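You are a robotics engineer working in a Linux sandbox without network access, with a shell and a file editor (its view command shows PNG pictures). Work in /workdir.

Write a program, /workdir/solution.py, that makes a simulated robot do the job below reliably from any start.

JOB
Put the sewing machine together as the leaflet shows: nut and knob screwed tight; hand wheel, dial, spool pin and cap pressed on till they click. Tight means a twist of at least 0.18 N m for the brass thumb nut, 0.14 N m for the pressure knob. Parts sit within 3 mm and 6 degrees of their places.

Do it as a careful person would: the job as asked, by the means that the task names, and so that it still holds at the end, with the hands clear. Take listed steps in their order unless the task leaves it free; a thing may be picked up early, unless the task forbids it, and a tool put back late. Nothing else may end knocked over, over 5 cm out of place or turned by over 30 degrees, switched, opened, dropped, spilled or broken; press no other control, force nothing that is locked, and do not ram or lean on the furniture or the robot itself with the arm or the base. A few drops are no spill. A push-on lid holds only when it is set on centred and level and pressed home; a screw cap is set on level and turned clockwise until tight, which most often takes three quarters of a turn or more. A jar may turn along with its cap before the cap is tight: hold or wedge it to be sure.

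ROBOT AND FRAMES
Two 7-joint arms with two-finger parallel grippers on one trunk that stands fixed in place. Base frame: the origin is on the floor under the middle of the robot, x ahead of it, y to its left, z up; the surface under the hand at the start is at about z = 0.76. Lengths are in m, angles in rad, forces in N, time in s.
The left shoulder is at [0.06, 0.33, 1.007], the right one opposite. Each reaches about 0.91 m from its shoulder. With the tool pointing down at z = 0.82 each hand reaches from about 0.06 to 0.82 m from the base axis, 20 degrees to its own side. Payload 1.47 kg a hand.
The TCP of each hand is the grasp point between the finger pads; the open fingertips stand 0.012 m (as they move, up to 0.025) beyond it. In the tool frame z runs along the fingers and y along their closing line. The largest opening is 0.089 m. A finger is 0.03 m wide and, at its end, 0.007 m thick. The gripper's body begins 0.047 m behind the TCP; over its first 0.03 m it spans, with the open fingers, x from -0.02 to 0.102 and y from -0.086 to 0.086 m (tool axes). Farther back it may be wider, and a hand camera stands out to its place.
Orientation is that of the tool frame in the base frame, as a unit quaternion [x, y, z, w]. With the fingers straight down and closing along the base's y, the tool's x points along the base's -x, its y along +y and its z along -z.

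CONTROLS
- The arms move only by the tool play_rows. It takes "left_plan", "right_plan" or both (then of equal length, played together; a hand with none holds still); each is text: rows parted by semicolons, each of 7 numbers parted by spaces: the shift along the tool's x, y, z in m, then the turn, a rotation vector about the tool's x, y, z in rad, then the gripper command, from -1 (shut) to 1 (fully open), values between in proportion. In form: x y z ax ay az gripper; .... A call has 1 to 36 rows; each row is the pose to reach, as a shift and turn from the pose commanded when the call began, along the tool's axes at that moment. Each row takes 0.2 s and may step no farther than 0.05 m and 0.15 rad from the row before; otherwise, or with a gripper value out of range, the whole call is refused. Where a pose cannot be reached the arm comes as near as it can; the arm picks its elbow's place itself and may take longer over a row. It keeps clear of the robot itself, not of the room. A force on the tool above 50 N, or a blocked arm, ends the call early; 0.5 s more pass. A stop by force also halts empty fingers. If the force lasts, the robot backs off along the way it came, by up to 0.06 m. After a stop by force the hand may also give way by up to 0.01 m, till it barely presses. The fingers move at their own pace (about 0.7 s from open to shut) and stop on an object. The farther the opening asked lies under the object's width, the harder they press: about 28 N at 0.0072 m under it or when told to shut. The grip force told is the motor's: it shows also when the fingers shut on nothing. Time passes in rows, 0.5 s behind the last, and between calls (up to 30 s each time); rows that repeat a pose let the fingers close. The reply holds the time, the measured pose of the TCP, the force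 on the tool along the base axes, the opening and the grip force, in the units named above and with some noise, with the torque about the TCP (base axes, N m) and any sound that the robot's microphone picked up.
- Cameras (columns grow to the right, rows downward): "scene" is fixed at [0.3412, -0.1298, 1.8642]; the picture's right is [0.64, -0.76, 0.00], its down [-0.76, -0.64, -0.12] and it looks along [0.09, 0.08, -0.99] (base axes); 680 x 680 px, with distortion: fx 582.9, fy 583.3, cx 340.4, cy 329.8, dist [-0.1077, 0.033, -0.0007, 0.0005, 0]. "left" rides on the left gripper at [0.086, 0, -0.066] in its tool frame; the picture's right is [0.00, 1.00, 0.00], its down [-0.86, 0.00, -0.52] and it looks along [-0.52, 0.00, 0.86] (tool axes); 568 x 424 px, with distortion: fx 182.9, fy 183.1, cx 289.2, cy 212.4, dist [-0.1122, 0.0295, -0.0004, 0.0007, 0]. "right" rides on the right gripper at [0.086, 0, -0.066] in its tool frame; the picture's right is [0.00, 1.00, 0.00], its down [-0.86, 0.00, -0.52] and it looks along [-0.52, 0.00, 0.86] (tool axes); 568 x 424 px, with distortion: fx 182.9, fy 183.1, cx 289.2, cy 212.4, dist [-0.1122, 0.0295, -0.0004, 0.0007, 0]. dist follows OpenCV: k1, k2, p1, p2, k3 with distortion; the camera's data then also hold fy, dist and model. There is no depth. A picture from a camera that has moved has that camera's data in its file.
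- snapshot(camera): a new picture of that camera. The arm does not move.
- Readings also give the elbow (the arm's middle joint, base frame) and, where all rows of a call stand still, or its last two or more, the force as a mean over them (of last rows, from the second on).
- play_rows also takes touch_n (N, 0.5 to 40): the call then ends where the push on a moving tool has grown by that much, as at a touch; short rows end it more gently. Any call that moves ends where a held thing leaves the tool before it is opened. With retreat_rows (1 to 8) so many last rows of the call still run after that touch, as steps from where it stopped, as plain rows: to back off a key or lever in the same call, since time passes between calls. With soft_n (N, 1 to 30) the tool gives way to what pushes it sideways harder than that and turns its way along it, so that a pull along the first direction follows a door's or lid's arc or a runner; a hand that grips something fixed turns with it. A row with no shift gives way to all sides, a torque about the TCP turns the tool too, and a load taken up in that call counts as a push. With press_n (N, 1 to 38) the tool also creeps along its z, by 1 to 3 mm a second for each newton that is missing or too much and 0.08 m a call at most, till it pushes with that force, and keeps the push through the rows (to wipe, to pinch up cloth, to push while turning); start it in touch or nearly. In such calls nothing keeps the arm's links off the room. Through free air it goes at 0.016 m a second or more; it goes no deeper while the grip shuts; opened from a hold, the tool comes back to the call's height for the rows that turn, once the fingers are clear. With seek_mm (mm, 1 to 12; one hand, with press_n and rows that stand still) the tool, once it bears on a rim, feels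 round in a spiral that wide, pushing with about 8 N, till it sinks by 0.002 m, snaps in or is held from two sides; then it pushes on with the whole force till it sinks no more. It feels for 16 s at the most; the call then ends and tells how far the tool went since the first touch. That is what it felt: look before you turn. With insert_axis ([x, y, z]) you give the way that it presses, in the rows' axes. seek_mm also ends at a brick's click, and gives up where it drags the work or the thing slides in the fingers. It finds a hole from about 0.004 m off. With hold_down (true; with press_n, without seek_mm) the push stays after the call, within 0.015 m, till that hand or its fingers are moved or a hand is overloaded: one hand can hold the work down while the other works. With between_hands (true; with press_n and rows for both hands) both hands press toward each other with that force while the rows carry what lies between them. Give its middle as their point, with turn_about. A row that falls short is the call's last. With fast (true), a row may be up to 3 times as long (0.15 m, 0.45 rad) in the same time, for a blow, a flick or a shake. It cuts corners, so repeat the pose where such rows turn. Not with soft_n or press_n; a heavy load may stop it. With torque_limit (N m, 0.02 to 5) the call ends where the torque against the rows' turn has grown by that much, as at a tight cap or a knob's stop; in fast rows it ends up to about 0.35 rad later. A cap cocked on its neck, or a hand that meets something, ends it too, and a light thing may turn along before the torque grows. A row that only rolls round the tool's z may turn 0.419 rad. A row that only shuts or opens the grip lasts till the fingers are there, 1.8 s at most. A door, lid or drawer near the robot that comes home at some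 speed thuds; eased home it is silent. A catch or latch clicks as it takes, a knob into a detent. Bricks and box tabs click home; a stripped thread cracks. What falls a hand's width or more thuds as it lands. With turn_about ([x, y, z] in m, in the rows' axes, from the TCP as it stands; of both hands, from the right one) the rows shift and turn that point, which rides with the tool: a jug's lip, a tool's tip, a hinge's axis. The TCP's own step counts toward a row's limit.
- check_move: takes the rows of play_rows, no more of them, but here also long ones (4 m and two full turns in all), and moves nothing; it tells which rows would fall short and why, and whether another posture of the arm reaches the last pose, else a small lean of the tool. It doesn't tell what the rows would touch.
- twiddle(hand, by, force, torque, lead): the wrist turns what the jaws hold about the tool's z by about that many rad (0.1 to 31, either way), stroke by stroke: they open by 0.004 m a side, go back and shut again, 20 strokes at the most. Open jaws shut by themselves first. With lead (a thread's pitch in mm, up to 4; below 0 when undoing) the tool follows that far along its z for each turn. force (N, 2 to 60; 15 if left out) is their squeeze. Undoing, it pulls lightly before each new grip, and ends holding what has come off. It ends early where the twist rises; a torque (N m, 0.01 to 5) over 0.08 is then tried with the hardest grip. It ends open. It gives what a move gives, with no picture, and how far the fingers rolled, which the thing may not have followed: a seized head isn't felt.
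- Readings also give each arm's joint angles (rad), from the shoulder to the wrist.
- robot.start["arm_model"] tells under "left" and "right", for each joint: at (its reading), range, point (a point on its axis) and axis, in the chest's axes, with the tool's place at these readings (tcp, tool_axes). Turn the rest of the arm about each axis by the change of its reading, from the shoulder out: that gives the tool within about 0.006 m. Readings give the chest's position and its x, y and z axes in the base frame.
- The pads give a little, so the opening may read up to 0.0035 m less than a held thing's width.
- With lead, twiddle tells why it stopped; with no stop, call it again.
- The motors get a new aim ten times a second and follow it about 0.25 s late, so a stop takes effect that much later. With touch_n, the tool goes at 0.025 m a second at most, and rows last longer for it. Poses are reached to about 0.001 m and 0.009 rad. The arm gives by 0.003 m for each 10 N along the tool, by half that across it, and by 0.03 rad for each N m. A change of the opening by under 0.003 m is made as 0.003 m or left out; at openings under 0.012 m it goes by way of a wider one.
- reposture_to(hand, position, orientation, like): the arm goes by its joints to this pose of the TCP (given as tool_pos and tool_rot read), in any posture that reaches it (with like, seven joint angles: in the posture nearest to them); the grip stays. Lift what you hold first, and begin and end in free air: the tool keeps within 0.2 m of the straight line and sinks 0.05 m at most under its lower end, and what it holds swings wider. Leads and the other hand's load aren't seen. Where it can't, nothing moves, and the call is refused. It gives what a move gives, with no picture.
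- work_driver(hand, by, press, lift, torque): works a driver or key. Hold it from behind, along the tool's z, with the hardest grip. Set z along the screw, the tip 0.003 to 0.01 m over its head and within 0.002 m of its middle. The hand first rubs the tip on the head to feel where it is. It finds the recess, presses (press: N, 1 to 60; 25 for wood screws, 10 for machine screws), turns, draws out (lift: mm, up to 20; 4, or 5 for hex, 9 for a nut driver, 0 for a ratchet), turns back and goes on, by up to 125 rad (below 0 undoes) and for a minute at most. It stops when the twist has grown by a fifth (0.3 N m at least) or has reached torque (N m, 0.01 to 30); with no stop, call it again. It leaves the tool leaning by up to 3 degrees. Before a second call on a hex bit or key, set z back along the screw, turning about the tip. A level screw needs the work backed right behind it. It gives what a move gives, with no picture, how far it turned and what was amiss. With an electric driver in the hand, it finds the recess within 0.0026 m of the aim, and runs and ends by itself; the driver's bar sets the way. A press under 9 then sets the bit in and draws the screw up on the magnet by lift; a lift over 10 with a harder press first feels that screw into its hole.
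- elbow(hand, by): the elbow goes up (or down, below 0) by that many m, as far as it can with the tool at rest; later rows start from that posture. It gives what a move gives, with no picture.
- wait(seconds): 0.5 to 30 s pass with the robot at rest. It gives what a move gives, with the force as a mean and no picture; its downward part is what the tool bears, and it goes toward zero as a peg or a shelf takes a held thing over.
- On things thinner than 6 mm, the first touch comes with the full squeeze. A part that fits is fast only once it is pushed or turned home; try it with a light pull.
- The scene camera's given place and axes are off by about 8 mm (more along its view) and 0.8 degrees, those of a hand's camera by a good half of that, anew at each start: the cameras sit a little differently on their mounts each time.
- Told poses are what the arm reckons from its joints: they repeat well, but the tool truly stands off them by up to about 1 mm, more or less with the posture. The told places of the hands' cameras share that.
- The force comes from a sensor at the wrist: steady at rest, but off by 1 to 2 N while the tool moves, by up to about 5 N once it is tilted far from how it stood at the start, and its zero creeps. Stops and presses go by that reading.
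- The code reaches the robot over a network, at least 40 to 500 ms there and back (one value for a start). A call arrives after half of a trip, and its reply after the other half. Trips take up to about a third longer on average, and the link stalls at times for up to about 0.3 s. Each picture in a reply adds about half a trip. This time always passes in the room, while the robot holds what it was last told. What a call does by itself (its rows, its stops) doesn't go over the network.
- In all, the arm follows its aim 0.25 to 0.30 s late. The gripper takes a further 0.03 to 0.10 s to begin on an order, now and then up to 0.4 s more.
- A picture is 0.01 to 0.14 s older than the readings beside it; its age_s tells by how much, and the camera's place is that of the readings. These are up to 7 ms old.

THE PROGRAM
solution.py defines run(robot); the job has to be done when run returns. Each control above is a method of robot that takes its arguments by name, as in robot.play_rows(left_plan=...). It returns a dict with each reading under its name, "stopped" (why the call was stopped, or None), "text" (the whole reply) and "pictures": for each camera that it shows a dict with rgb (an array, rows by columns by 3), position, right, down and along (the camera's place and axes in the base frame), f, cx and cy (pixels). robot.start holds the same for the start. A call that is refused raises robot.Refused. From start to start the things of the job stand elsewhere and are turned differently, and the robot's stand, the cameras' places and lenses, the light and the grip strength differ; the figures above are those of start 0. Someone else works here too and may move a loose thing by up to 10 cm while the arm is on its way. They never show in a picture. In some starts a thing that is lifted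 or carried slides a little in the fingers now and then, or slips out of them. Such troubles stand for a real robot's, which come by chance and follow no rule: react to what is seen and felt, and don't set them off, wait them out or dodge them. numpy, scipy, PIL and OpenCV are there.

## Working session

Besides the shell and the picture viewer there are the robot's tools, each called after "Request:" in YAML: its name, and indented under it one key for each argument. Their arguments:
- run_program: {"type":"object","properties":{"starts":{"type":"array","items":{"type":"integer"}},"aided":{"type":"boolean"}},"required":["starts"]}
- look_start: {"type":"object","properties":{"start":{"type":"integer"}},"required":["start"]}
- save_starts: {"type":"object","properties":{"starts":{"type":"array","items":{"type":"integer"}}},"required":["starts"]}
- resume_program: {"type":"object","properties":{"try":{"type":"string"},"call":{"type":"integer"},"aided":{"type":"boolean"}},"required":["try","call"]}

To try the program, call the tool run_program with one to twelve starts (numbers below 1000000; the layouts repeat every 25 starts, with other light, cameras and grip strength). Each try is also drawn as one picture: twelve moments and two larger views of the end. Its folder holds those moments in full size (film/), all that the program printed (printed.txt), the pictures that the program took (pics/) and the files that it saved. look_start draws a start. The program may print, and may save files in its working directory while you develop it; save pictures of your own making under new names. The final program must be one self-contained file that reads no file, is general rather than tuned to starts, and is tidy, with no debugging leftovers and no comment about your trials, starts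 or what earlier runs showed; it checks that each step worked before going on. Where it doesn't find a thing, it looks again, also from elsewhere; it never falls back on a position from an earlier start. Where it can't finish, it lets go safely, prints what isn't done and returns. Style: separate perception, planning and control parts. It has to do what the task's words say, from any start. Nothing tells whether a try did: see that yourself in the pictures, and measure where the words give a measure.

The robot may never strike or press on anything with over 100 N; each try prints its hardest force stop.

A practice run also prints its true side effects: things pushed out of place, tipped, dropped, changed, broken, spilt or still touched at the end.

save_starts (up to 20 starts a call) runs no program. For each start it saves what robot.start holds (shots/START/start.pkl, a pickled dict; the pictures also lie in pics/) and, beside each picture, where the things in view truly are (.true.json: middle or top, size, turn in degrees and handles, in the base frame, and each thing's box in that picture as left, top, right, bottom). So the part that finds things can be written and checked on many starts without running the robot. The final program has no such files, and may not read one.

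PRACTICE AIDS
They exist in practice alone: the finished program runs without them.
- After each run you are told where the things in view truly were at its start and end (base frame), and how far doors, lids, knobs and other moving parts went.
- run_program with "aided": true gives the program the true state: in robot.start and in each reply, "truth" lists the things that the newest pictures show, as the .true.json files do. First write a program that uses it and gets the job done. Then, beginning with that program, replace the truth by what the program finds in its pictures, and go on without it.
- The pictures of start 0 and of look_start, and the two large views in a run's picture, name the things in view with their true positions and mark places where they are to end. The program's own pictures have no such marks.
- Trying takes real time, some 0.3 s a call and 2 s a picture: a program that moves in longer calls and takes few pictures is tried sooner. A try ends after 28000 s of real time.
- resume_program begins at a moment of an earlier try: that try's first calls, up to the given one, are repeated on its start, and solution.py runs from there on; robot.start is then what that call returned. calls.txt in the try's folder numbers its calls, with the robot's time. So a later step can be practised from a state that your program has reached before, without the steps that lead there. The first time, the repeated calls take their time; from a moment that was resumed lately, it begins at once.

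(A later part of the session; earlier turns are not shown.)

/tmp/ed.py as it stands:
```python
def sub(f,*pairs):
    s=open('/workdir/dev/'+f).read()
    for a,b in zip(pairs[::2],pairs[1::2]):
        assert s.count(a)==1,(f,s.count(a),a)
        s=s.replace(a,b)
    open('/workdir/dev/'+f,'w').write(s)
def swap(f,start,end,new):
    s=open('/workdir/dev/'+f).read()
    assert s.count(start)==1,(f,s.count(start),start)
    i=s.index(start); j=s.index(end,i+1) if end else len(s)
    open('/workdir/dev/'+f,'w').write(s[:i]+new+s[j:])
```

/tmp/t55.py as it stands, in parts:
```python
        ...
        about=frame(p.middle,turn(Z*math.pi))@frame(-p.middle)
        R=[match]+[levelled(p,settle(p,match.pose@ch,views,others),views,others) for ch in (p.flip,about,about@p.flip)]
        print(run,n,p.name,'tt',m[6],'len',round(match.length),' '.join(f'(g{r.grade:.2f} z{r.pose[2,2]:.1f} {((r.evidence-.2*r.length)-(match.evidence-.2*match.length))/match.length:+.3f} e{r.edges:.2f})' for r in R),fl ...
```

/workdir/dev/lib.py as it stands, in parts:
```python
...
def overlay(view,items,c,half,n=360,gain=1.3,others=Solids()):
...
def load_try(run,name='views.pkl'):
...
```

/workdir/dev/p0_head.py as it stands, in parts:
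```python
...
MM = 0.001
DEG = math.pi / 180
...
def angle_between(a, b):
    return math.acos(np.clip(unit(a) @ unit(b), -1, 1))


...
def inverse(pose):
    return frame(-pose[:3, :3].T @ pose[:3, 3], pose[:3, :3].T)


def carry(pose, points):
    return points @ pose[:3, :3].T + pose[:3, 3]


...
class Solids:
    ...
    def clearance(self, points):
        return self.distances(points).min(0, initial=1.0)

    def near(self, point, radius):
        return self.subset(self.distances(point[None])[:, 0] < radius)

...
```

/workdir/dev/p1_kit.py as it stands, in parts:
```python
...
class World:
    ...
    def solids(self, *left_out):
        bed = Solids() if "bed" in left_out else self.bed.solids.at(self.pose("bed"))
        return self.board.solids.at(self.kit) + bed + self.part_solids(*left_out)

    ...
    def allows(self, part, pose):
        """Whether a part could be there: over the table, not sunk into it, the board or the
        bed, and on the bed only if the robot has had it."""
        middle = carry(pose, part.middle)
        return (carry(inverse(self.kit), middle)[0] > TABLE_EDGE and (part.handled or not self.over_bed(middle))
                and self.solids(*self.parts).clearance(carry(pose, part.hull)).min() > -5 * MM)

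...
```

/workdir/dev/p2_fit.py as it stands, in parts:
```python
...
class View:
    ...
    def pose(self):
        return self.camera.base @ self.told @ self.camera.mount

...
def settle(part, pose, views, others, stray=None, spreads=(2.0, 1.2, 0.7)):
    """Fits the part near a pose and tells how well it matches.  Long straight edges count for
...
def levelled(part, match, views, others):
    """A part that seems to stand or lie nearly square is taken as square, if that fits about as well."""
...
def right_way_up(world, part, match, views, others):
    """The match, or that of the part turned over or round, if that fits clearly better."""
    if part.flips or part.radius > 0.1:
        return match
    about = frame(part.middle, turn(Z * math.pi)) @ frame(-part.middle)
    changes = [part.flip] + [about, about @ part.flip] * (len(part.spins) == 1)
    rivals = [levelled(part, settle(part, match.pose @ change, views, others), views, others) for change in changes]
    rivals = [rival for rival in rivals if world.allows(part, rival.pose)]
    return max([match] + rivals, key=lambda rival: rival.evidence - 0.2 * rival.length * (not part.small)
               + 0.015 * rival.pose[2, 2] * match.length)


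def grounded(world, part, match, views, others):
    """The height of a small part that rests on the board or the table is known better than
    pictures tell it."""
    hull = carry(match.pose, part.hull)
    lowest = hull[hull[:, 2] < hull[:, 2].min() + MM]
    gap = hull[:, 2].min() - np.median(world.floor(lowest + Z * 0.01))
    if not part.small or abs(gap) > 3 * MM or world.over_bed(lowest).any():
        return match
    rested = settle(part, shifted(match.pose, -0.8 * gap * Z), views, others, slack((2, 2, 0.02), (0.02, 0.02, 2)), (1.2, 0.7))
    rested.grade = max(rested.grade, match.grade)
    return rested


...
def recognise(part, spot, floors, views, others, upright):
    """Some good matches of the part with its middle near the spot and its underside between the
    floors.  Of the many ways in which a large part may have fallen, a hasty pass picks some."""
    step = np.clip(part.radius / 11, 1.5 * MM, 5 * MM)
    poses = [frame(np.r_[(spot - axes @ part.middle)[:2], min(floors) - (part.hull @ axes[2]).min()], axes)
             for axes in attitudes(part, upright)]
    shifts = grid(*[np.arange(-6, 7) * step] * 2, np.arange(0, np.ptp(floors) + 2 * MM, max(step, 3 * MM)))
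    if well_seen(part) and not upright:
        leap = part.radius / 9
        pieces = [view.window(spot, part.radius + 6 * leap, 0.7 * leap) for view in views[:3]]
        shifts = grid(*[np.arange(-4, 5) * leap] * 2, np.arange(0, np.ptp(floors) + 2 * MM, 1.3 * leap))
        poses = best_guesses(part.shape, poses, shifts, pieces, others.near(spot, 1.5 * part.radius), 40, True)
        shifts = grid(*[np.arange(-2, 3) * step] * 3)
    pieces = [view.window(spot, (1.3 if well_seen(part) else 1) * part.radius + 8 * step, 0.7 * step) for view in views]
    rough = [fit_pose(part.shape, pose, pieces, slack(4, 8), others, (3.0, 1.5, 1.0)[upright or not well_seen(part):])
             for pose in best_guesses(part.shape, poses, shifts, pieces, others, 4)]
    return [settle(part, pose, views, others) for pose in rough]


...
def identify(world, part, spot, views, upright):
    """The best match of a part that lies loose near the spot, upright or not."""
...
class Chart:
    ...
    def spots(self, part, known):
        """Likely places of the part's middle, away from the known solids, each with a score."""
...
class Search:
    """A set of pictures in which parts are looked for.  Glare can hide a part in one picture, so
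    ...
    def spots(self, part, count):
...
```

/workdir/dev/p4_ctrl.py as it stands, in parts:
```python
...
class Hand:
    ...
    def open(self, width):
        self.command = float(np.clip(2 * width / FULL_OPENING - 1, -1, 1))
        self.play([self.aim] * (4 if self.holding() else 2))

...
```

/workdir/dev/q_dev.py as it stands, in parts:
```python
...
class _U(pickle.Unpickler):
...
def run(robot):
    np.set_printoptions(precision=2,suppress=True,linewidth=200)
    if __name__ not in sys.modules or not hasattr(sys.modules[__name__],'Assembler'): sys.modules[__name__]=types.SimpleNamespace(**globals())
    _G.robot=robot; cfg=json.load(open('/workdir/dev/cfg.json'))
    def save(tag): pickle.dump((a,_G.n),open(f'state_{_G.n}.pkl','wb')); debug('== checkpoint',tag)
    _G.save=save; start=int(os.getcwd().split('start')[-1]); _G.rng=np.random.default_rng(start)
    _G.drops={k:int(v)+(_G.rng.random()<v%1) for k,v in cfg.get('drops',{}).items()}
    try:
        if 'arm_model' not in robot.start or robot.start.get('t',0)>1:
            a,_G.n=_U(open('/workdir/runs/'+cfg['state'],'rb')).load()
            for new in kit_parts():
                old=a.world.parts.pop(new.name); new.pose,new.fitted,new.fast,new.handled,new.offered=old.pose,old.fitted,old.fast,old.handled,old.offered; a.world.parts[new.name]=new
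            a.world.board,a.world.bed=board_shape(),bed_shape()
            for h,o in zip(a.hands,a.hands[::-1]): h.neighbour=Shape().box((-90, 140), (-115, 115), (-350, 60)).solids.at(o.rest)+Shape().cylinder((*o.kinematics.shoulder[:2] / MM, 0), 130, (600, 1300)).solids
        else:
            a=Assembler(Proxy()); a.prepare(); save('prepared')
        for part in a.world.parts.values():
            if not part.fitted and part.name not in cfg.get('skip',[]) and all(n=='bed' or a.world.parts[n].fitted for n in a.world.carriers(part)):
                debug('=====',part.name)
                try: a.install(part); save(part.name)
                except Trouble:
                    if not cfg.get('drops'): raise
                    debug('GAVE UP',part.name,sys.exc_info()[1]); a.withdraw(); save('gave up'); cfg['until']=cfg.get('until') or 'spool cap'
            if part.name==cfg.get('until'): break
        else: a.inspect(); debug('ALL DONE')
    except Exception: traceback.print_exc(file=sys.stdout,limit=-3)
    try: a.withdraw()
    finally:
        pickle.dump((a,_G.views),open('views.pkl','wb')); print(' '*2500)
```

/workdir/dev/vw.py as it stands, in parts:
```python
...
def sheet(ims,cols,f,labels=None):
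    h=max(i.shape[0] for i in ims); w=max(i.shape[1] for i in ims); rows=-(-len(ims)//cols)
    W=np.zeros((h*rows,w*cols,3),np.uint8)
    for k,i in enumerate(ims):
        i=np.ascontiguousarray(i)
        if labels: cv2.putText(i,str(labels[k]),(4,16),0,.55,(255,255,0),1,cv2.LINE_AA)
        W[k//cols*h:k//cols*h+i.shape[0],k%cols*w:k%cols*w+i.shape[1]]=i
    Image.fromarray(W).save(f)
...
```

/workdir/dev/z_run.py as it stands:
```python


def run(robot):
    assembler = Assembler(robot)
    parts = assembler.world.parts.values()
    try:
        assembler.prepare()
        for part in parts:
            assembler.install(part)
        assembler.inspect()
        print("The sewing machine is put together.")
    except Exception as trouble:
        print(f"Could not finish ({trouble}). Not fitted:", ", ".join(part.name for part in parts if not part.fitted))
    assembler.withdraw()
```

```bash
cd /workdir/dev; grep -a -B8 "ValueError" ../runs/021_start*/printed.txt | cut -c1-200 | head -12; export OMP_NUM_THREADS=1; (timeout 500 python /tmp/t53.py 5 6 7 8 9 > /tmp/o1.txt 2>&1 &) ; timeout 500 python /tmp/t53.py 0 2 3 4 > /tmp/o2.txt 2>&1; sleep 20; cat /tmp/o1.txt /tmp/o2.txt; cat build.sh clean.py
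```

```text
../runs/021_start109/printed.txt-Traceback (most recent call last):
../runs/021_start109/printed.txt-  File "solution.py", line 1234, in identify
../runs/021_start109/printed.txt-    views = best_views(views, spot, others, 4)
../runs/021_start109/printed.txt-  File "solution.py", line 1111, in best_views
../runs/021_start109/printed.txt-    while len(chosen) < count and costs.min() < 0.6:
../runs/021_start109/printed.txt-                                  ~~~~~~~~~^^
../runs/021_start109/printed.txt-    return umr_minimum(a, axis, None, out, keepdims, initial, where)
../runs/021_start109/printed.txt:ValueError: zero-size array to reduction operation minimum which has no identity
023_start125 needle plate 3 true ([0.521, 0.109, 0.801], 37) spot dist [5, 89, 228, 240, 213, 158, 249, 248, 178, 263]
     [(np.float64(0.71), 1, 37), (np.float64(0.49), 260, 0), (np.float64(0.33), 212, 0), (np.float64(0.31), 249, 9)] 40s
023_start125 needle plate 4 true ([0.521, 0.109, 0.801], 37) spot dist [286, 283, 14, 273, 215, 323, 181, 284, 274, 250, 165, 310]
     [(np.float64(0.75), 3, 38), (np.float64(0.44), 290, 16), (np.float64(0.27), 237, 0), (np.float64(0.24), 284, 0)] 42s
023_start146 needle plate 3 true ([0.477, 0.204, 0.817], 0) spot dist [181, 2, 228, 210, 270, 37, 263, 98, 178, 107, 75, 53]
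     [(np.float64(0.5), 200, 0), (np.float64(0.35), 286, 145), (np.float64(0.3), 217, 39), (np.float64(0.3), 212, 147)] 51s
021_start108 top cover 5 true ([0.392, 0.089, 0.778], 173) spot dist [2, 318, 211, 231, 136, 132, 188, 333, 315, 175]
     [(np.float64(0.73), 17, 7)] 19s
023_start125 top cover 3 true ([0.357, -0.125, 0.788], 19) spot dist [6, 218, 209, 264, 92, 96, 243, 109, 191, 263, 106, 169]
     [(np.float64(0.8), 1, 19)] 14s
023_start148 machine arm 4 true ([0.695, 0.244, 0.825], 172) spot dist [40, 376, 377, 302, 356, 308, 350]
     [(np.float64(0.74), 2, 172), (np.float64(0.22), 284, 8), (np.float64(0.15), 368, 4), (np.float64(0.13), 353, 3)] 36s
023_start149 machine arm 4 true ([0.479, 0.397, 0.793], 90) spot dist [787, 433, 789, 488, 592]
     [(np.float64(0.27), 530, 17), (np.float64(0.21), 742, 82), (np.float64(0.19), 398, 4)] 89s
023_start127 machine arm 3 true ([0.731, -0.094, 0.855], 90) spot dist [58, 150, 427, 381, 340, 346]
     [(np.float64(0.23), 120, 102), (np.float64(0.2), 452, 2), (np.float64(0.12), 361, 35), (np.float64(0.11), 349, 26)] 82s
023_start127 machine arm 4 true ([0.731, -0.094, 0.855], 90) spot dist [234, 50, 510, 358, 153]
     [(np.float64(0.3), 201, 75), (np.float64(0.22), 144, 3), (np.float64(0.17), 21, 4), (np.float64(0.16), 340, 17)] 64s
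#!/bin/bash
cd /workdir/dev; cat p[0-9]*.py "$@" > ../solution.py; python -m py_compile ../solution.py && wc -l ../solution.py
import glob,re,py_compile
src=''.join(open(f).read() for f in sorted(glob.glob('/workdir/dev/p[0-9]*.py')))+open('/workdir/dev/z_run.py').read()
out=[l for l in src.split('\n') if not l.lstrip().startswith('debug(') and not l.rstrip().endswith('# dev')]
open('/workdir/dev/clean_solution.py','w').write('\n'.join(out))
py_compile.compile('/workdir/dev/clean_solution.py',doraise=True); print(len(out),'lines')
```

```bash
cd /workdir/dev; export OMP_NUM_THREADS=1; cat > /tmp/t56.py <<'EOF'
exec(open('/workdir/dev/lib.py').read())
for run,name,n0,n1 in [('023_start146','needle plate',76,83),('021_start108','top cover',223,235)]:
    _,V=load_try(run)
    sts=sorted(int(f.split('_')[-1][:-4]) for f in glob.glob(f'/workdir/runs/{run}/state_*.pkl')); s=max(x for x in sts if x<=n0+1)
    a,n=load_try(run,f'state_{s}.pkl'); w=a.world; p=w.parts[name]; p.pose=None; p.handled=True
    views=[v for k,v in V.items() if n0<k<=n1]
    T=[t for v in views for t in v.truth if t['name']==name][-1]
    S=Search(w,views); sp=S.spots(p,12); spot=min((x for x,_ in sp),key=lambda x:np.linalg.norm(x[:2]-T['centre'][:2]))
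    print(run,T['centre'],T['tilt'],spot,w.kit[2,3],carry(inverse(w.kit),np.array(T['centre'])))
    for up in (True,False):
        m=identify(w,p,spot,views,up); others=w.solids(p.name).near(spot,.4)
        print(up,m.grade,m.evidence,carry(m.pose,p.middle)-T['centre'],angle_between(m.pose[:3,2],Z)/DEG,w.allows(p,m.pose),w.solids(*w.parts).clearance(carry(m.pose,p.hull)).min())
        m=right_way_up(w,p,m,views,others)
        print('   ',m.grade,m.evidence,carry(m.pose,p.middle)-T['centre'],angle_between(m.pose[:3,2],Z)/DEG,w.allows(p,m.pose))
    sheet([overlay(v,[(p.shape,m.pose)],T['centre'],.1) for v in views[:4]],4).save(f'/tmp/o_{name[:3]}.png') if hasattr(sheet([overlay(views[0],[],T['centre'],.1)],1),'save') else None
EOF
cat vw.py | head -20; python /tmp/t56.py
```

```text
import pickle, numpy as np, cv2
from PIL import Image
def load(run): return pickle.load(open(f'/workdir/runs/{run}/log.pkl','rb'))
def sheet(ims,cols,f,labels=None):
    h=max(i.shape[0] for i in ims); w=max(i.shape[1] for i in ims); rows=-(-len(ims)//cols)
    W=np.zeros((h*rows,w*cols,3),np.uint8)
    for k,i in enumerate(ims):
        i=np.ascontiguousarray(i)
        if labels: cv2.putText(i,str(labels[k]),(4,16),0,.55,(255,255,0),1,cv2.LINE_AA)
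        W[k//cols*h:k//cols*h+i.shape[0],k%cols*w:k%cols*w+i.shape[1]]=i
    Image.fromarray(W).save(f)
def pic(d): return d['pictures'][d['cam']]
def proj(p,X):
    X=np.atleast_2d(X)-p['position']; x=X@p['right']/(X@p['along']); y=X@p['down']/(X@p['along'])
    k1,k2,p1,p2,k3=p['dist']; r=x*x+y*y; s=1+k1*r+k2*r*r+k3*r**3
    return np.c_[p['f']*(x*s+2*p1*x*y+p2*(r+2*x*x))+p['cx'],p['fy']*(y*s+p1*(r+2*y*y)+2*p2*x*y)+p['cy']]
def lookat(p,c,half,n=480,gain=1.):
    """virtual upright camera centred on c"""
    c=np.array(c); a=c-p['position']; a/=np.linalg.norm(a)
    r=np.cross(a,[0,0,1.]) if abs(a[2])<.9 else -p['right']+a*(a@p['right']); r/=np.linalg.norm(r); d=np.cross(a,r)
023_start146 [0.477, 0.204, 0.817] 0 [0.48 0.21 0.8 ] 0.7691430006444483 [0.02 0.1  0.05]
True 0.1749704335013086 1230.8966144850738 [-0.03 -0.01  0.  ] 0.0006386991571985903 True -0.00036453720163457173
    0.135513545600688 1889.743061298712 [-0.03 -0.02  0.  ] 179.9986412201137 True
False 0.221899712828239 1333.4486330490681 [-0.03 -0.02  0.01] 29.543234813154587 True -0.0011363563887463977
    0.23208049137361036 1784.829741462614 [-0.03 -0.02  0.01] 151.24939119835008 TrueTraceback (most recent call last):
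  File "/tmp/t56.py", line 15, in <module>
    sheet([overlay(v,[(p.shape,m.pose)],T['centre'],.1) for v in views[:4]],4).save(f'/tmp/o_{name[:3]}.png') if hasattr(sheet([overlay(views[0],[],T['centre'],.1)],1),'save') else None
                                                                                                                         ~~~~~^^^^^^^^^^^^^^^^^^^^^^^^^^^^^^^^^^^^^^^^^
TypeError: sheet() missing 1 required positional argument: 'f'
```

```bash
cd /workdir/dev; export OMP_NUM_THREADS=1; sed -i '$d' /tmp/t56.py; cat >> /tmp/t56.py <<'EOF'
    sheet([overlay(v,[(p.shape,m.pose)],T['centre'],.1) for v in views[:4]],4,f'/tmp/o_{name[:3]}.png')
EOF
python /tmp/t56.py | tail -5; grep -n "PAINTS = " -A32 p2_fit.py
```

```text
021_start108 [0.392, 0.089, 0.778] 173 [0.39 0.09 0.78] 0.7692101546483383 [-0.11 -0.01  0.01]
True 0.7269135951661105 2388.104420022165 [ 0.   -0.    0.02] 7.182660062426364 True 0.00040412171887558353
    0.7269135951661105 2388.104420022165 [ 0.   -0.    0.02] 7.182660062426364 True
False 0.7826609559131016 2542.030534567394 [-0. -0.  0.] 172.8184182412839 True -0.00011915804750145705
    0.7215501194959338 2807.1338291877555 [ 0.   -0.    0.02] 7.233174621818629 True
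8:PAINTS = {
9-    "cream": (0.02, -0.02, 0.07, 0.09, 0.35, 1.8),
10-    "white": (-0.01, 0.07, 0.07, 0.08, 0.45, 2.2),
11-    "steel": (-0.02, 0.08, 0.11, 0.13, 0.28, 2.4),
12-    "black": (-0.03, 0.09, 0.12, 0.13, 0.0, 0.38),
13-    "hole": (0.05, 0.0, 0.3, 0.4, 0.0, 0.3),
14-    "wood": (0.27, -0.3, 0.1, 0.15, 0.25, 0.75),
15-    "brass": (0.22, -0.85, 0.12, 0.22, 0.25, 1.5),
16-    "teal": (-0.75, 0.08, 0.3, 0.1, 0.2, 1.0),
17-    "green": (-0.8, -0.57, 0.25, 0.15, 0.2, 0.8),
18-    "pink": (0.72, 0.38, 0.25, 0.15, 0.18, 1.2),
19-    "red": (1.15, -0.07, 0.35, 0.18, 0.2, 1.0),
20-}
21-DIRECTIONS = 8
22-SURE, LIKELY, PLAUSIBLE, FAINT = 0.68, 0.62, 0.56, 0.46
23-
24-
25-class Camera:
26-    """What is learnt about a camera: how it truly sits on its mount, how the frame in which its
27-    poses are told lies in the common one, and the colour that it gives the bed."""
28-
29-    def __init__(self):
30-        self.mount = np.eye(4)
31-        self.base = np.eye(4)
32-        self.white = None
33-
34-
35-class View:
36-    """One picture with its camera, and the solids that stood in its way."""
37-
38-    def __init__(self, picture, camera, blockers=Solids()):
39-        axes = nearest_rotation(np.c_[picture["right"], picture["down"], picture["along"]])
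40-        self.told = frame(picture["position"], axes)
```

View /tmp/o_nee.png

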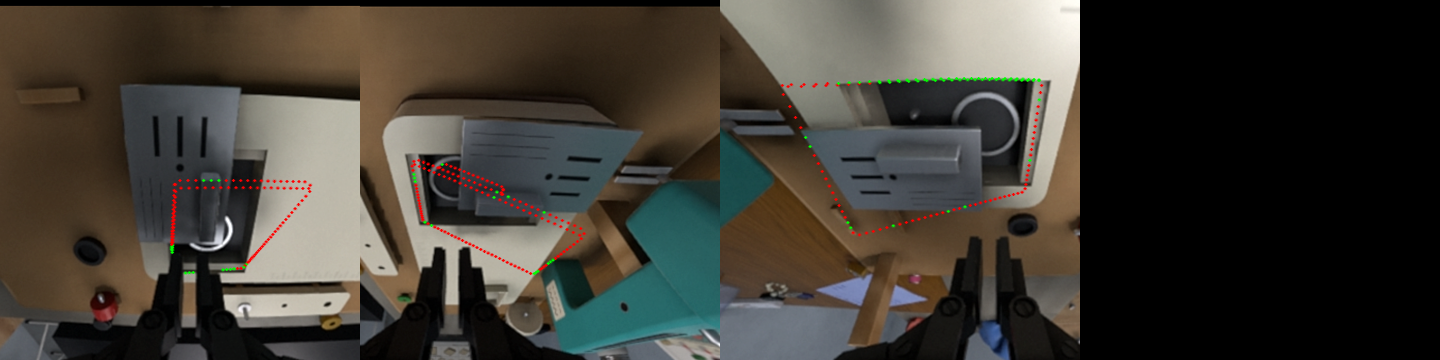

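```bash
cd /workdir/dev; export OMP_NUM_THREADS=1; cat > /tmp/e8.py <<'EOF'
exec(open('/tmp/ed.py').read())
sub('p2_fit.py','min(floors) - (part.hull @ axes[2]).min()]','max(floors) - (part.hull @ axes[2]).min()]',
'np.arange(0, np.ptp(floors) + 2 * MM, max(step, 3 * MM)))','-np.arange(0, np.ptp(floors) + 2 * MM, max(step, 3 * MM)))',
'np.arange(0, np.ptp(floors) + 2 * MM, 1.3 * leap))','-np.arange(0, np.ptp(floors) + 2 * MM, 1.3 * leap))')
EOF
python /tmp/e8.py; python /tmp/t56.py; sed -i 's/ e{r.edges:.2f})/ e{r.edges:.2f} {"ok" if w.allows(p,r.pose) else "NO"})/' /tmp/t55.py; (timeout 280 python /tmp/t55.py 021_start108 021_start110 021_start111 021_start112 > /tmp/o1.txt 2>&1 &); timeout 280 python /tmp/t55.py 023_start127 023_start130 023_start132 023_start140 023_start142 023_start146 023_start147 > /tmp/o2.txt 2>&1; cat /tmp/o1.txt /tmp/o2.txt | sed 's/^02._start//; s/needle //; s/top //' | cut -c1-190 | head -70
```

```text
023_start146 [0.477, 0.204, 0.817] 0 [0.48 0.21 0.8 ] 0.7691430006444483 [0.02 0.1  0.05]
True 0.6463827337745257 2445.788030252088 [-0.  0.  0.] 0.0074416151156462 True 0.0002897462993102298
    0.6463827337745257 2445.788030252088 [-0.  0.  0.] 0.0074416151156462 True
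False 0.5866172172129759 2221.284946145962 [-0.    0.   -0.01] 179.98284392216124 False -0.012296526280523506
    0.5866172172129759 2221.284946145962 [-0.    0.   -0.01] 179.98284392216124 False
021_start108 [0.392, 0.089, 0.778] 173 [0.39 0.09 0.78] 0.7692101546483383 [-0.11 -0.01  0.01]
True 0.7268980914004349 2388.0505668981928 [ 0.   -0.    0.02] 7.182730839235153 True 0.00040433177522155445
    0.7268980914004349 2388.0505668981928 [ 0.   -0.    0.02] 7.182730839235153 True
False 0.7826577190042728 2542.026472053667 [-0. -0.  0.] 172.8182197386489 True -0.00011874745826894774
    0.7215543836264914 2807.153730504313 [ 0.   -0.    0.02] 7.233494387846201 True
108 152 plate tt 0 len 1225 (g0.75 z1.0 +0.000 e0.77 ok) (g0.45 z-1.0 -0.183 e0.42 ok) (g0.48 z1.0 -0.362 e0.45 ok) (g0.45 z-1.0 -0.189 e0.42 ok)
108 212 cover tt 0 len 1292 (g0.85 z1.0 +0.000 e0.92 ok) (g0.44 z-1.0 -0.512 e0.41 ok) (g0.74 z1.0 -0.204 e0.77 ok) (g0.43 z-1.0 -0.536 e0.40 ok)
108 235 cover tt 173 len 1002 (g0.73 z1.0 +0.000 e0.72 ok) (g0.73 z-1.0 +0.028 e0.73 ok) (g0.65 z1.0 -0.155 e0.63 ok) (g0.60 z-1.0 -0.156 e0.57 NO)
108 276 cover tt 174 len 1173 (g0.73 z1.0 +0.000 e0.73 ok) (g0.64 z-1.0 -0.088 e0.61 ok) (g0.66 z1.0 -0.128 e0.63 ok) (g0.57 z-1.0 -0.173 e0.55 ok)
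110 171 plate tt 0 len 2023 (g0.70 z1.0 +0.000 e0.69 ok) (g0.48 z-1.0 -0.088 e0.45 ok) (g0.47 z1.0 -0.254 e0.44 ok) (g0.48 z-1.0 -0.095 e0.45 ok)
110 246 cover tt 0 len 1880 (g0.71 z1.0 +0.000 e0.70 ok) (g0.34 z-1.0 -0.428 e0.31 ok) (g0.61 z1.0 -0.167 e0.58 ok) (g0.34 z-1.0 -0.446 e0.31 ok)
111 145 plate tt 0 len 1257 (g0.77 z1.0 +0.000 e0.79 ok) (g0.27 z-1.0 -0.241 e0.23 ok) (g0.50 z1.0 -0.349 e0.47 ok) (g0.27 z-1.0 -0.246 e0.23 ok)
111 278 cover tt 0 len 1955 (g0.71 z1.0 +0.000 e0.69 ok) (g0.30 z-1.0 -0.463 e0.27 ok) (g0.64 z1.0 -0.079 e0.61 ok) (g0.30 z-1.0 -0.464 e0.27 ok)
112 150 plate tt 0 len 1337 (g0.76 z1.0 +0.000 e0.78 ok) (g0.52 z-1.0 -0.140 e0.50 ok) (g0.55 z1.0 -0.293 e0.52 ok) (g0.52 z-1.0 -0.143 e0.50 ok)
112 214 cover tt 20 len 1964 (g0.79 z0.9 +0.000 e0.81 ok) (g0.36 z-1.0 -0.492 e0.33 ok) (g0.68 z0.9 -0.213 e0.67 ok) (g0.35 z-1.0 -0.526 e0.32 ok)
127 61 plate tt 0 len 1358 (g0.77 z1.0 +0.000 e0.79 ok) (g0.30 z-1.0 -0.358 e0.27 ok) (g0.55 z1.0 -0.329 e0.52 ok) (g0.30 z-1.0 -0.355 e0.27 ok)
130 63 plate tt 0 len 2025 (g0.69 z1.0 +0.000 e0.67 ok) (g0.30 z-1.0 -0.222 e0.27 ok) (g0.45 z1.0 -0.280 e0.42 ok) (g0.30 z-1.0 -0.217 e0.27 ok)
130 124 cover tt 4 len 1255 (g0.84 z1.0 +0.000 e0.90 ok) (g0.51 z-0.9 -0.334 e0.48 ok) (g0.70 z1.0 -0.270 e0.72 ok) (g0.48 z-0.9 -0.394 e0.46 ok)
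130 141 cover tt 4 len 1328 (g0.85 z1.0 +0.000 e0.92 ok) (g0.45 z-1.0 -0.387 e0.42 NO) (g0.73 z1.0 -0.237 e0.75 ok) (g0.42 z-1.0 -0.441 e0.39 ok)
130 158 cover tt 4 len 1173 (g0.86 z1.0 +0.000 e0.93 ok) (g0.46 z-1.0 -0.575 e0.44 ok) (g0.73 z1.0 -0.253 e0.76 ok) (g0.46 z-1.0 -0.586 e0.43 ok)
132 64 plate tt 0 len 2017 (g0.71 z1.0 +0.000 e0.70 ok) (g0.38 z-1.0 -0.310 e0.35 ok) (g0.46 z1.0 -0.277 e0.43 ok) (g0.37 z-1.0 -0.272 e0.34 ok)
132 146 cover tt 13 len 1296 (g0.79 z1.0 +0.000 e0.82 ok) (g0.36 z-1.0 -0.394 e0.33 ok) (g0.66 z1.0 -0.252 e0.66 ok) (g0.35 z-1.0 -0.423 e0.32 ok)
140 61 plate tt 0 len 1327 (g0.75 z1.0 +0.000 e0.76 ok) (g0.40 z-1.0 -0.310 e0.37 ok) (g0.51 z1.0 -0.315 e0.48 ok) (g0.45 z-1.0 -0.263 e0.43 ok)
140 78 plate tt 0 len 1314 (g0.82 z1.0 +0.000 e0.86 ok) (g0.36 z-1.0 -0.264 e0.34 ok) (g0.57 z1.0 -0.372 e0.54 ok) (g0.36 z-1.0 -0.248 e0.34 ok)
140 151 cover tt 0 len 1188 (g0.78 z1.0 +0.000 e0.80 ok) (g0.79 z-1.0 +0.005 e0.83 NO) (g0.65 z1.0 -0.254 e0.64 ok) (g0.60 z-1.0 -0.252 e0.58 NO)
140 172 cover tt 5 len 1980 (g0.77 z1.0 +0.000 e0.78 ok) (g0.29 z-1.0 -0.450 e0.26 ok) (g0.65 z1.0 -0.234 e0.62 ok) (g0.30 z-1.0 -0.434 e0.27 ok)
142 61 plate tt 0 len 1336 (g0.73 z1.0 +0.000 e0.73 ok) (g0.41 z-1.0 -0.300 e0.38 ok) (g0.46 z1.0 -0.335 e0.43 ok) (g0.41 z-1.0 -0.296 e0.38 ok)
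146 63 plate tt 0 len 1998 (g0.71 z1.0 +0.000 e0.70 ok) (g0.32 z-1.0 -0.339 e0.29 ok) (g0.44 z1.0 -0.362 e0.41 ok) (g0.36 z-1.0 -0.299 e0.33 ok)
146 83 plate tt 0 len 576 (g0.62 z-1.0 +0.000 e0.67 ok) (g0.22 z1.0 -1.521 e0.18 ok) (g0.60 z-1.0 -0.229 e0.67 ok) (g0.26 z0.9 -1.823 e0.23 NO)
146 97 plate tt 0 len 1952 (g0.67 z1.0 +0.000 e0.67 ok) (g0.23 z-1.0 -0.288 e0.19 ok) (g0.45 z1.0 -0.349 e0.42 ok) (g0.23 z-1.0 -0.291 e0.19 ok)
146 151 cover tt 0 len 1157 (g0.80 z1.0 +0.000 e0.84 ok) (g0.47 z-1.0 -0.491 e0.44 ok) (g0.70 z1.0 -0.212 e0.70 ok) (g0.47 z-1.0 -0.515 e0.44 ok)
146 170 cover tt 0 len 1198 (g0.79 z1.0 +0.000 e0.81 ok) (g0.64 z-1.0 -0.139 e0.62 NO) (g0.67 z1.0 -0.209 e0.66 ok) (g0.59 z-1.0 -0.225 e0.57 NO)
147 65 plate tt 0 len 2007 (g0.70 z1.0 +0.000 e0.67 ok) (g0.37 z-1.0 -0.274 e0.34 ok) (g0.44 z1.0 -0.283 e0.41 ok) (g0.37 z-1.0 -0.267 e0.34 ok)
147 135 cover tt 16 len 1142 (g0.80 z1.0 +0.000 e0.84 ok) (g0.49 z-0.9 -0.390 e0.46 NO) (g0.71 z1.0 -0.178 e0.71 ok) (g0.47 z-0.9 -0.429 e0.44 ok)
147 155 cover tt 16 len 1877 (g0.69 z1.0 +0.000 e0.66 ok) (g0.38 z-0.9 -0.262 e0.35 NO) (g0.57 z1.0 -0.159 e0.54 ok) (g0.36 z-0.9 -0.296 e0.33 NO)
147 175 cover tt 16 len 1908 (g0.68 z1.0 +0.000 e0.65 ok) (g0.30 z-1.0 -0.335 e0.26 ok) (g0.56 z1.0 -0.141 e0.53 ok) (g0.30 z-1.0 -0.328 e0.27 ok)
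```

```bash
cd /workdir/dev; export OMP_NUM_THREADS=1; cat > /tmp/e9.py <<'EOF'
exec(open('/tmp/ed.py').read())
swap('p2_fit.py','    rivals = [levelled(part, settle(part, match.pose @ change','def grounded(','''    fit = settle if part.small else follow_part
    rivals = [levelled(part, fit(part, match.pose @ change, views, others), views, others) for change in changes]
    return max([match] + [rival for rival in rivals if world.allows(part, rival.pose)],
               key=lambda rival: (rival.evidence / match.length if part.small else rival.grade) + 0.015 * rival.pose[2, 2])


''')
EOF
python /tmp/e9.py; sed -i 's/levelled(p,settle(p,match.pose@ch/levelled(p,follow_part(p,match.pose@ch/' /tmp/t55.py;  (timeout 280 python /tmp/t55.py 021_start108 021_start110 021_start111 021_start112 > /tmp/o1.txt 2>&1 &); timeout 280 python /tmp/t55.py  023_start130 023_start132 023_start140  023_start146 023_start147 > /tmp/o2.txt 2>&1; cat /tmp/o1.txt /tmp/o2.txt | grep cover| sed 's/^02._start//; s/needle //; s/top //' | cut -c1-110 | head -70
```

```text
108 212 cover tt 0 len 1292 (g0.85 z1.0 +0.000 e0.92 ok) (g0.44 z-1.0 -0.512 e0.41 ok) (g0.74 z1.0 -0.204 e0.7
108 235 cover tt 173 len 1002 (g0.73 z1.0 +0.000 e0.72 ok) (g0.80 z-1.0 +0.112 e0.85 ok) (g0.65 z1.0 -0.155 e0
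108 276 cover tt 174 len 1173 (g0.73 z1.0 +0.000 e0.73 ok) (g0.79 z-1.0 +0.079 e0.82 ok) (g0.66 z1.0 -0.128 e0
110 246 cover tt 0 len 1880 (g0.71 z1.0 +0.000 e0.70 ok) (g0.45 z-1.0 -0.226 e0.42 NO) (g0.61 z1.0 -0.167 e0.5
111 278 cover tt 0 len 1955 (g0.71 z1.0 +0.000 e0.69 ok) (g0.47 z-1.0 -0.153 e0.44 ok) (g0.64 z1.0 -0.079 e0.6
112 214 cover tt 20 len 1964 (g0.79 z0.9 +0.000 e0.81 ok) (g0.36 z-1.0 -0.492 e0.33 ok) (g0.68 z0.9 -0.213 e0.
130 124 cover tt 4 len 1255 (g0.84 z1.0 +0.000 e0.90 ok) (g0.85 z-1.0 +0.002 e0.92 NO) (g0.70 z1.0 -0.270 e0.7
130 141 cover tt 4 len 1328 (g0.85 z1.0 +0.000 e0.92 ok) (g0.87 z-1.0 +0.015 e0.95 NO) (g0.73 z1.0 -0.237 e0.7
130 158 cover tt 4 len 1173 (g0.86 z1.0 +0.000 e0.93 ok) (g0.88 z-1.0 +0.008 e0.97 NO) (g0.73 z1.0 -0.253 e0.7
132 146 cover tt 13 len 1296 (g0.79 z1.0 +0.000 e0.82 ok) (g0.78 z-1.0 -0.027 e0.83 NO) (g0.66 z1.0 -0.252 e0.
140 151 cover tt 0 len 1188 (g0.78 z1.0 +0.000 e0.80 ok) (g0.79 z-1.0 +0.007 e0.83 NO) (g0.65 z1.0 -0.254 e0.6
140 172 cover tt 5 len 1980 (g0.77 z1.0 +0.000 e0.78 ok) (g0.48 z-1.0 -0.344 e0.45 NO) (g0.65 z1.0 -0.234 e0.6
146 151 cover tt 0 len 1157 (g0.80 z1.0 +0.000 e0.84 ok) (g0.46 z-1.0 -0.488 e0.43 ok) (g0.70 z1.0 -0.212 e0.7
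146 170 cover tt 0 len 1198 (g0.79 z1.0 +0.000 e0.81 ok) (g0.79 z-1.0 +0.026 e0.83 NO) (g0.67 z1.0 -0.209 e0.6
147 135 cover tt 16 len 1142 (g0.80 z1.0 +0.000 e0.84 ok) (g0.49 z-0.9 -0.389 e0.46 NO) (g0.71 z1.0 -0.178 e0.
147 155 cover tt 16 len 1877 (g0.69 z1.0 +0.000 e0.66 ok) (g0.53 z-0.9 -0.159 e0.50 NO) (g0.57 z1.0 -0.159 e0.
147 175 cover tt 16 len 1908 (g0.68 z1.0 +0.000 e0.65 ok) (g0.39 z-0.9 -0.282 e0.36 NO) (g0.56 z1.0 -0.141 e0.
```

```bash
cd /workdir/dev; sed -i "s#cfg=json.load(open('/workdir/dev/cfg.json'))#cfg=json.loads(CFG)#" q_dev.py; cat > build.sh <<'EOF'
#!/bin/bash
cd /workdir/dev; cat p[0-9]*.py "$@" > ../solution.py; echo "CFG='$(cat cfg.json)'" >> ../solution.py; python -m py_compile ../solution.py && wc -l ../solution.py
EOF
./build.sh q_dev.py; tail -2 ../solution.py; df -h /workdir | tail -1
```

```text
2796 ../solution.py
        pickle.dump((a,_G.views),open('views.pkl','wb')); print(' '*2500)
CFG='{"until":null,"state":null}'
/dev/vda        252G  8.8G   73G  11% /
```

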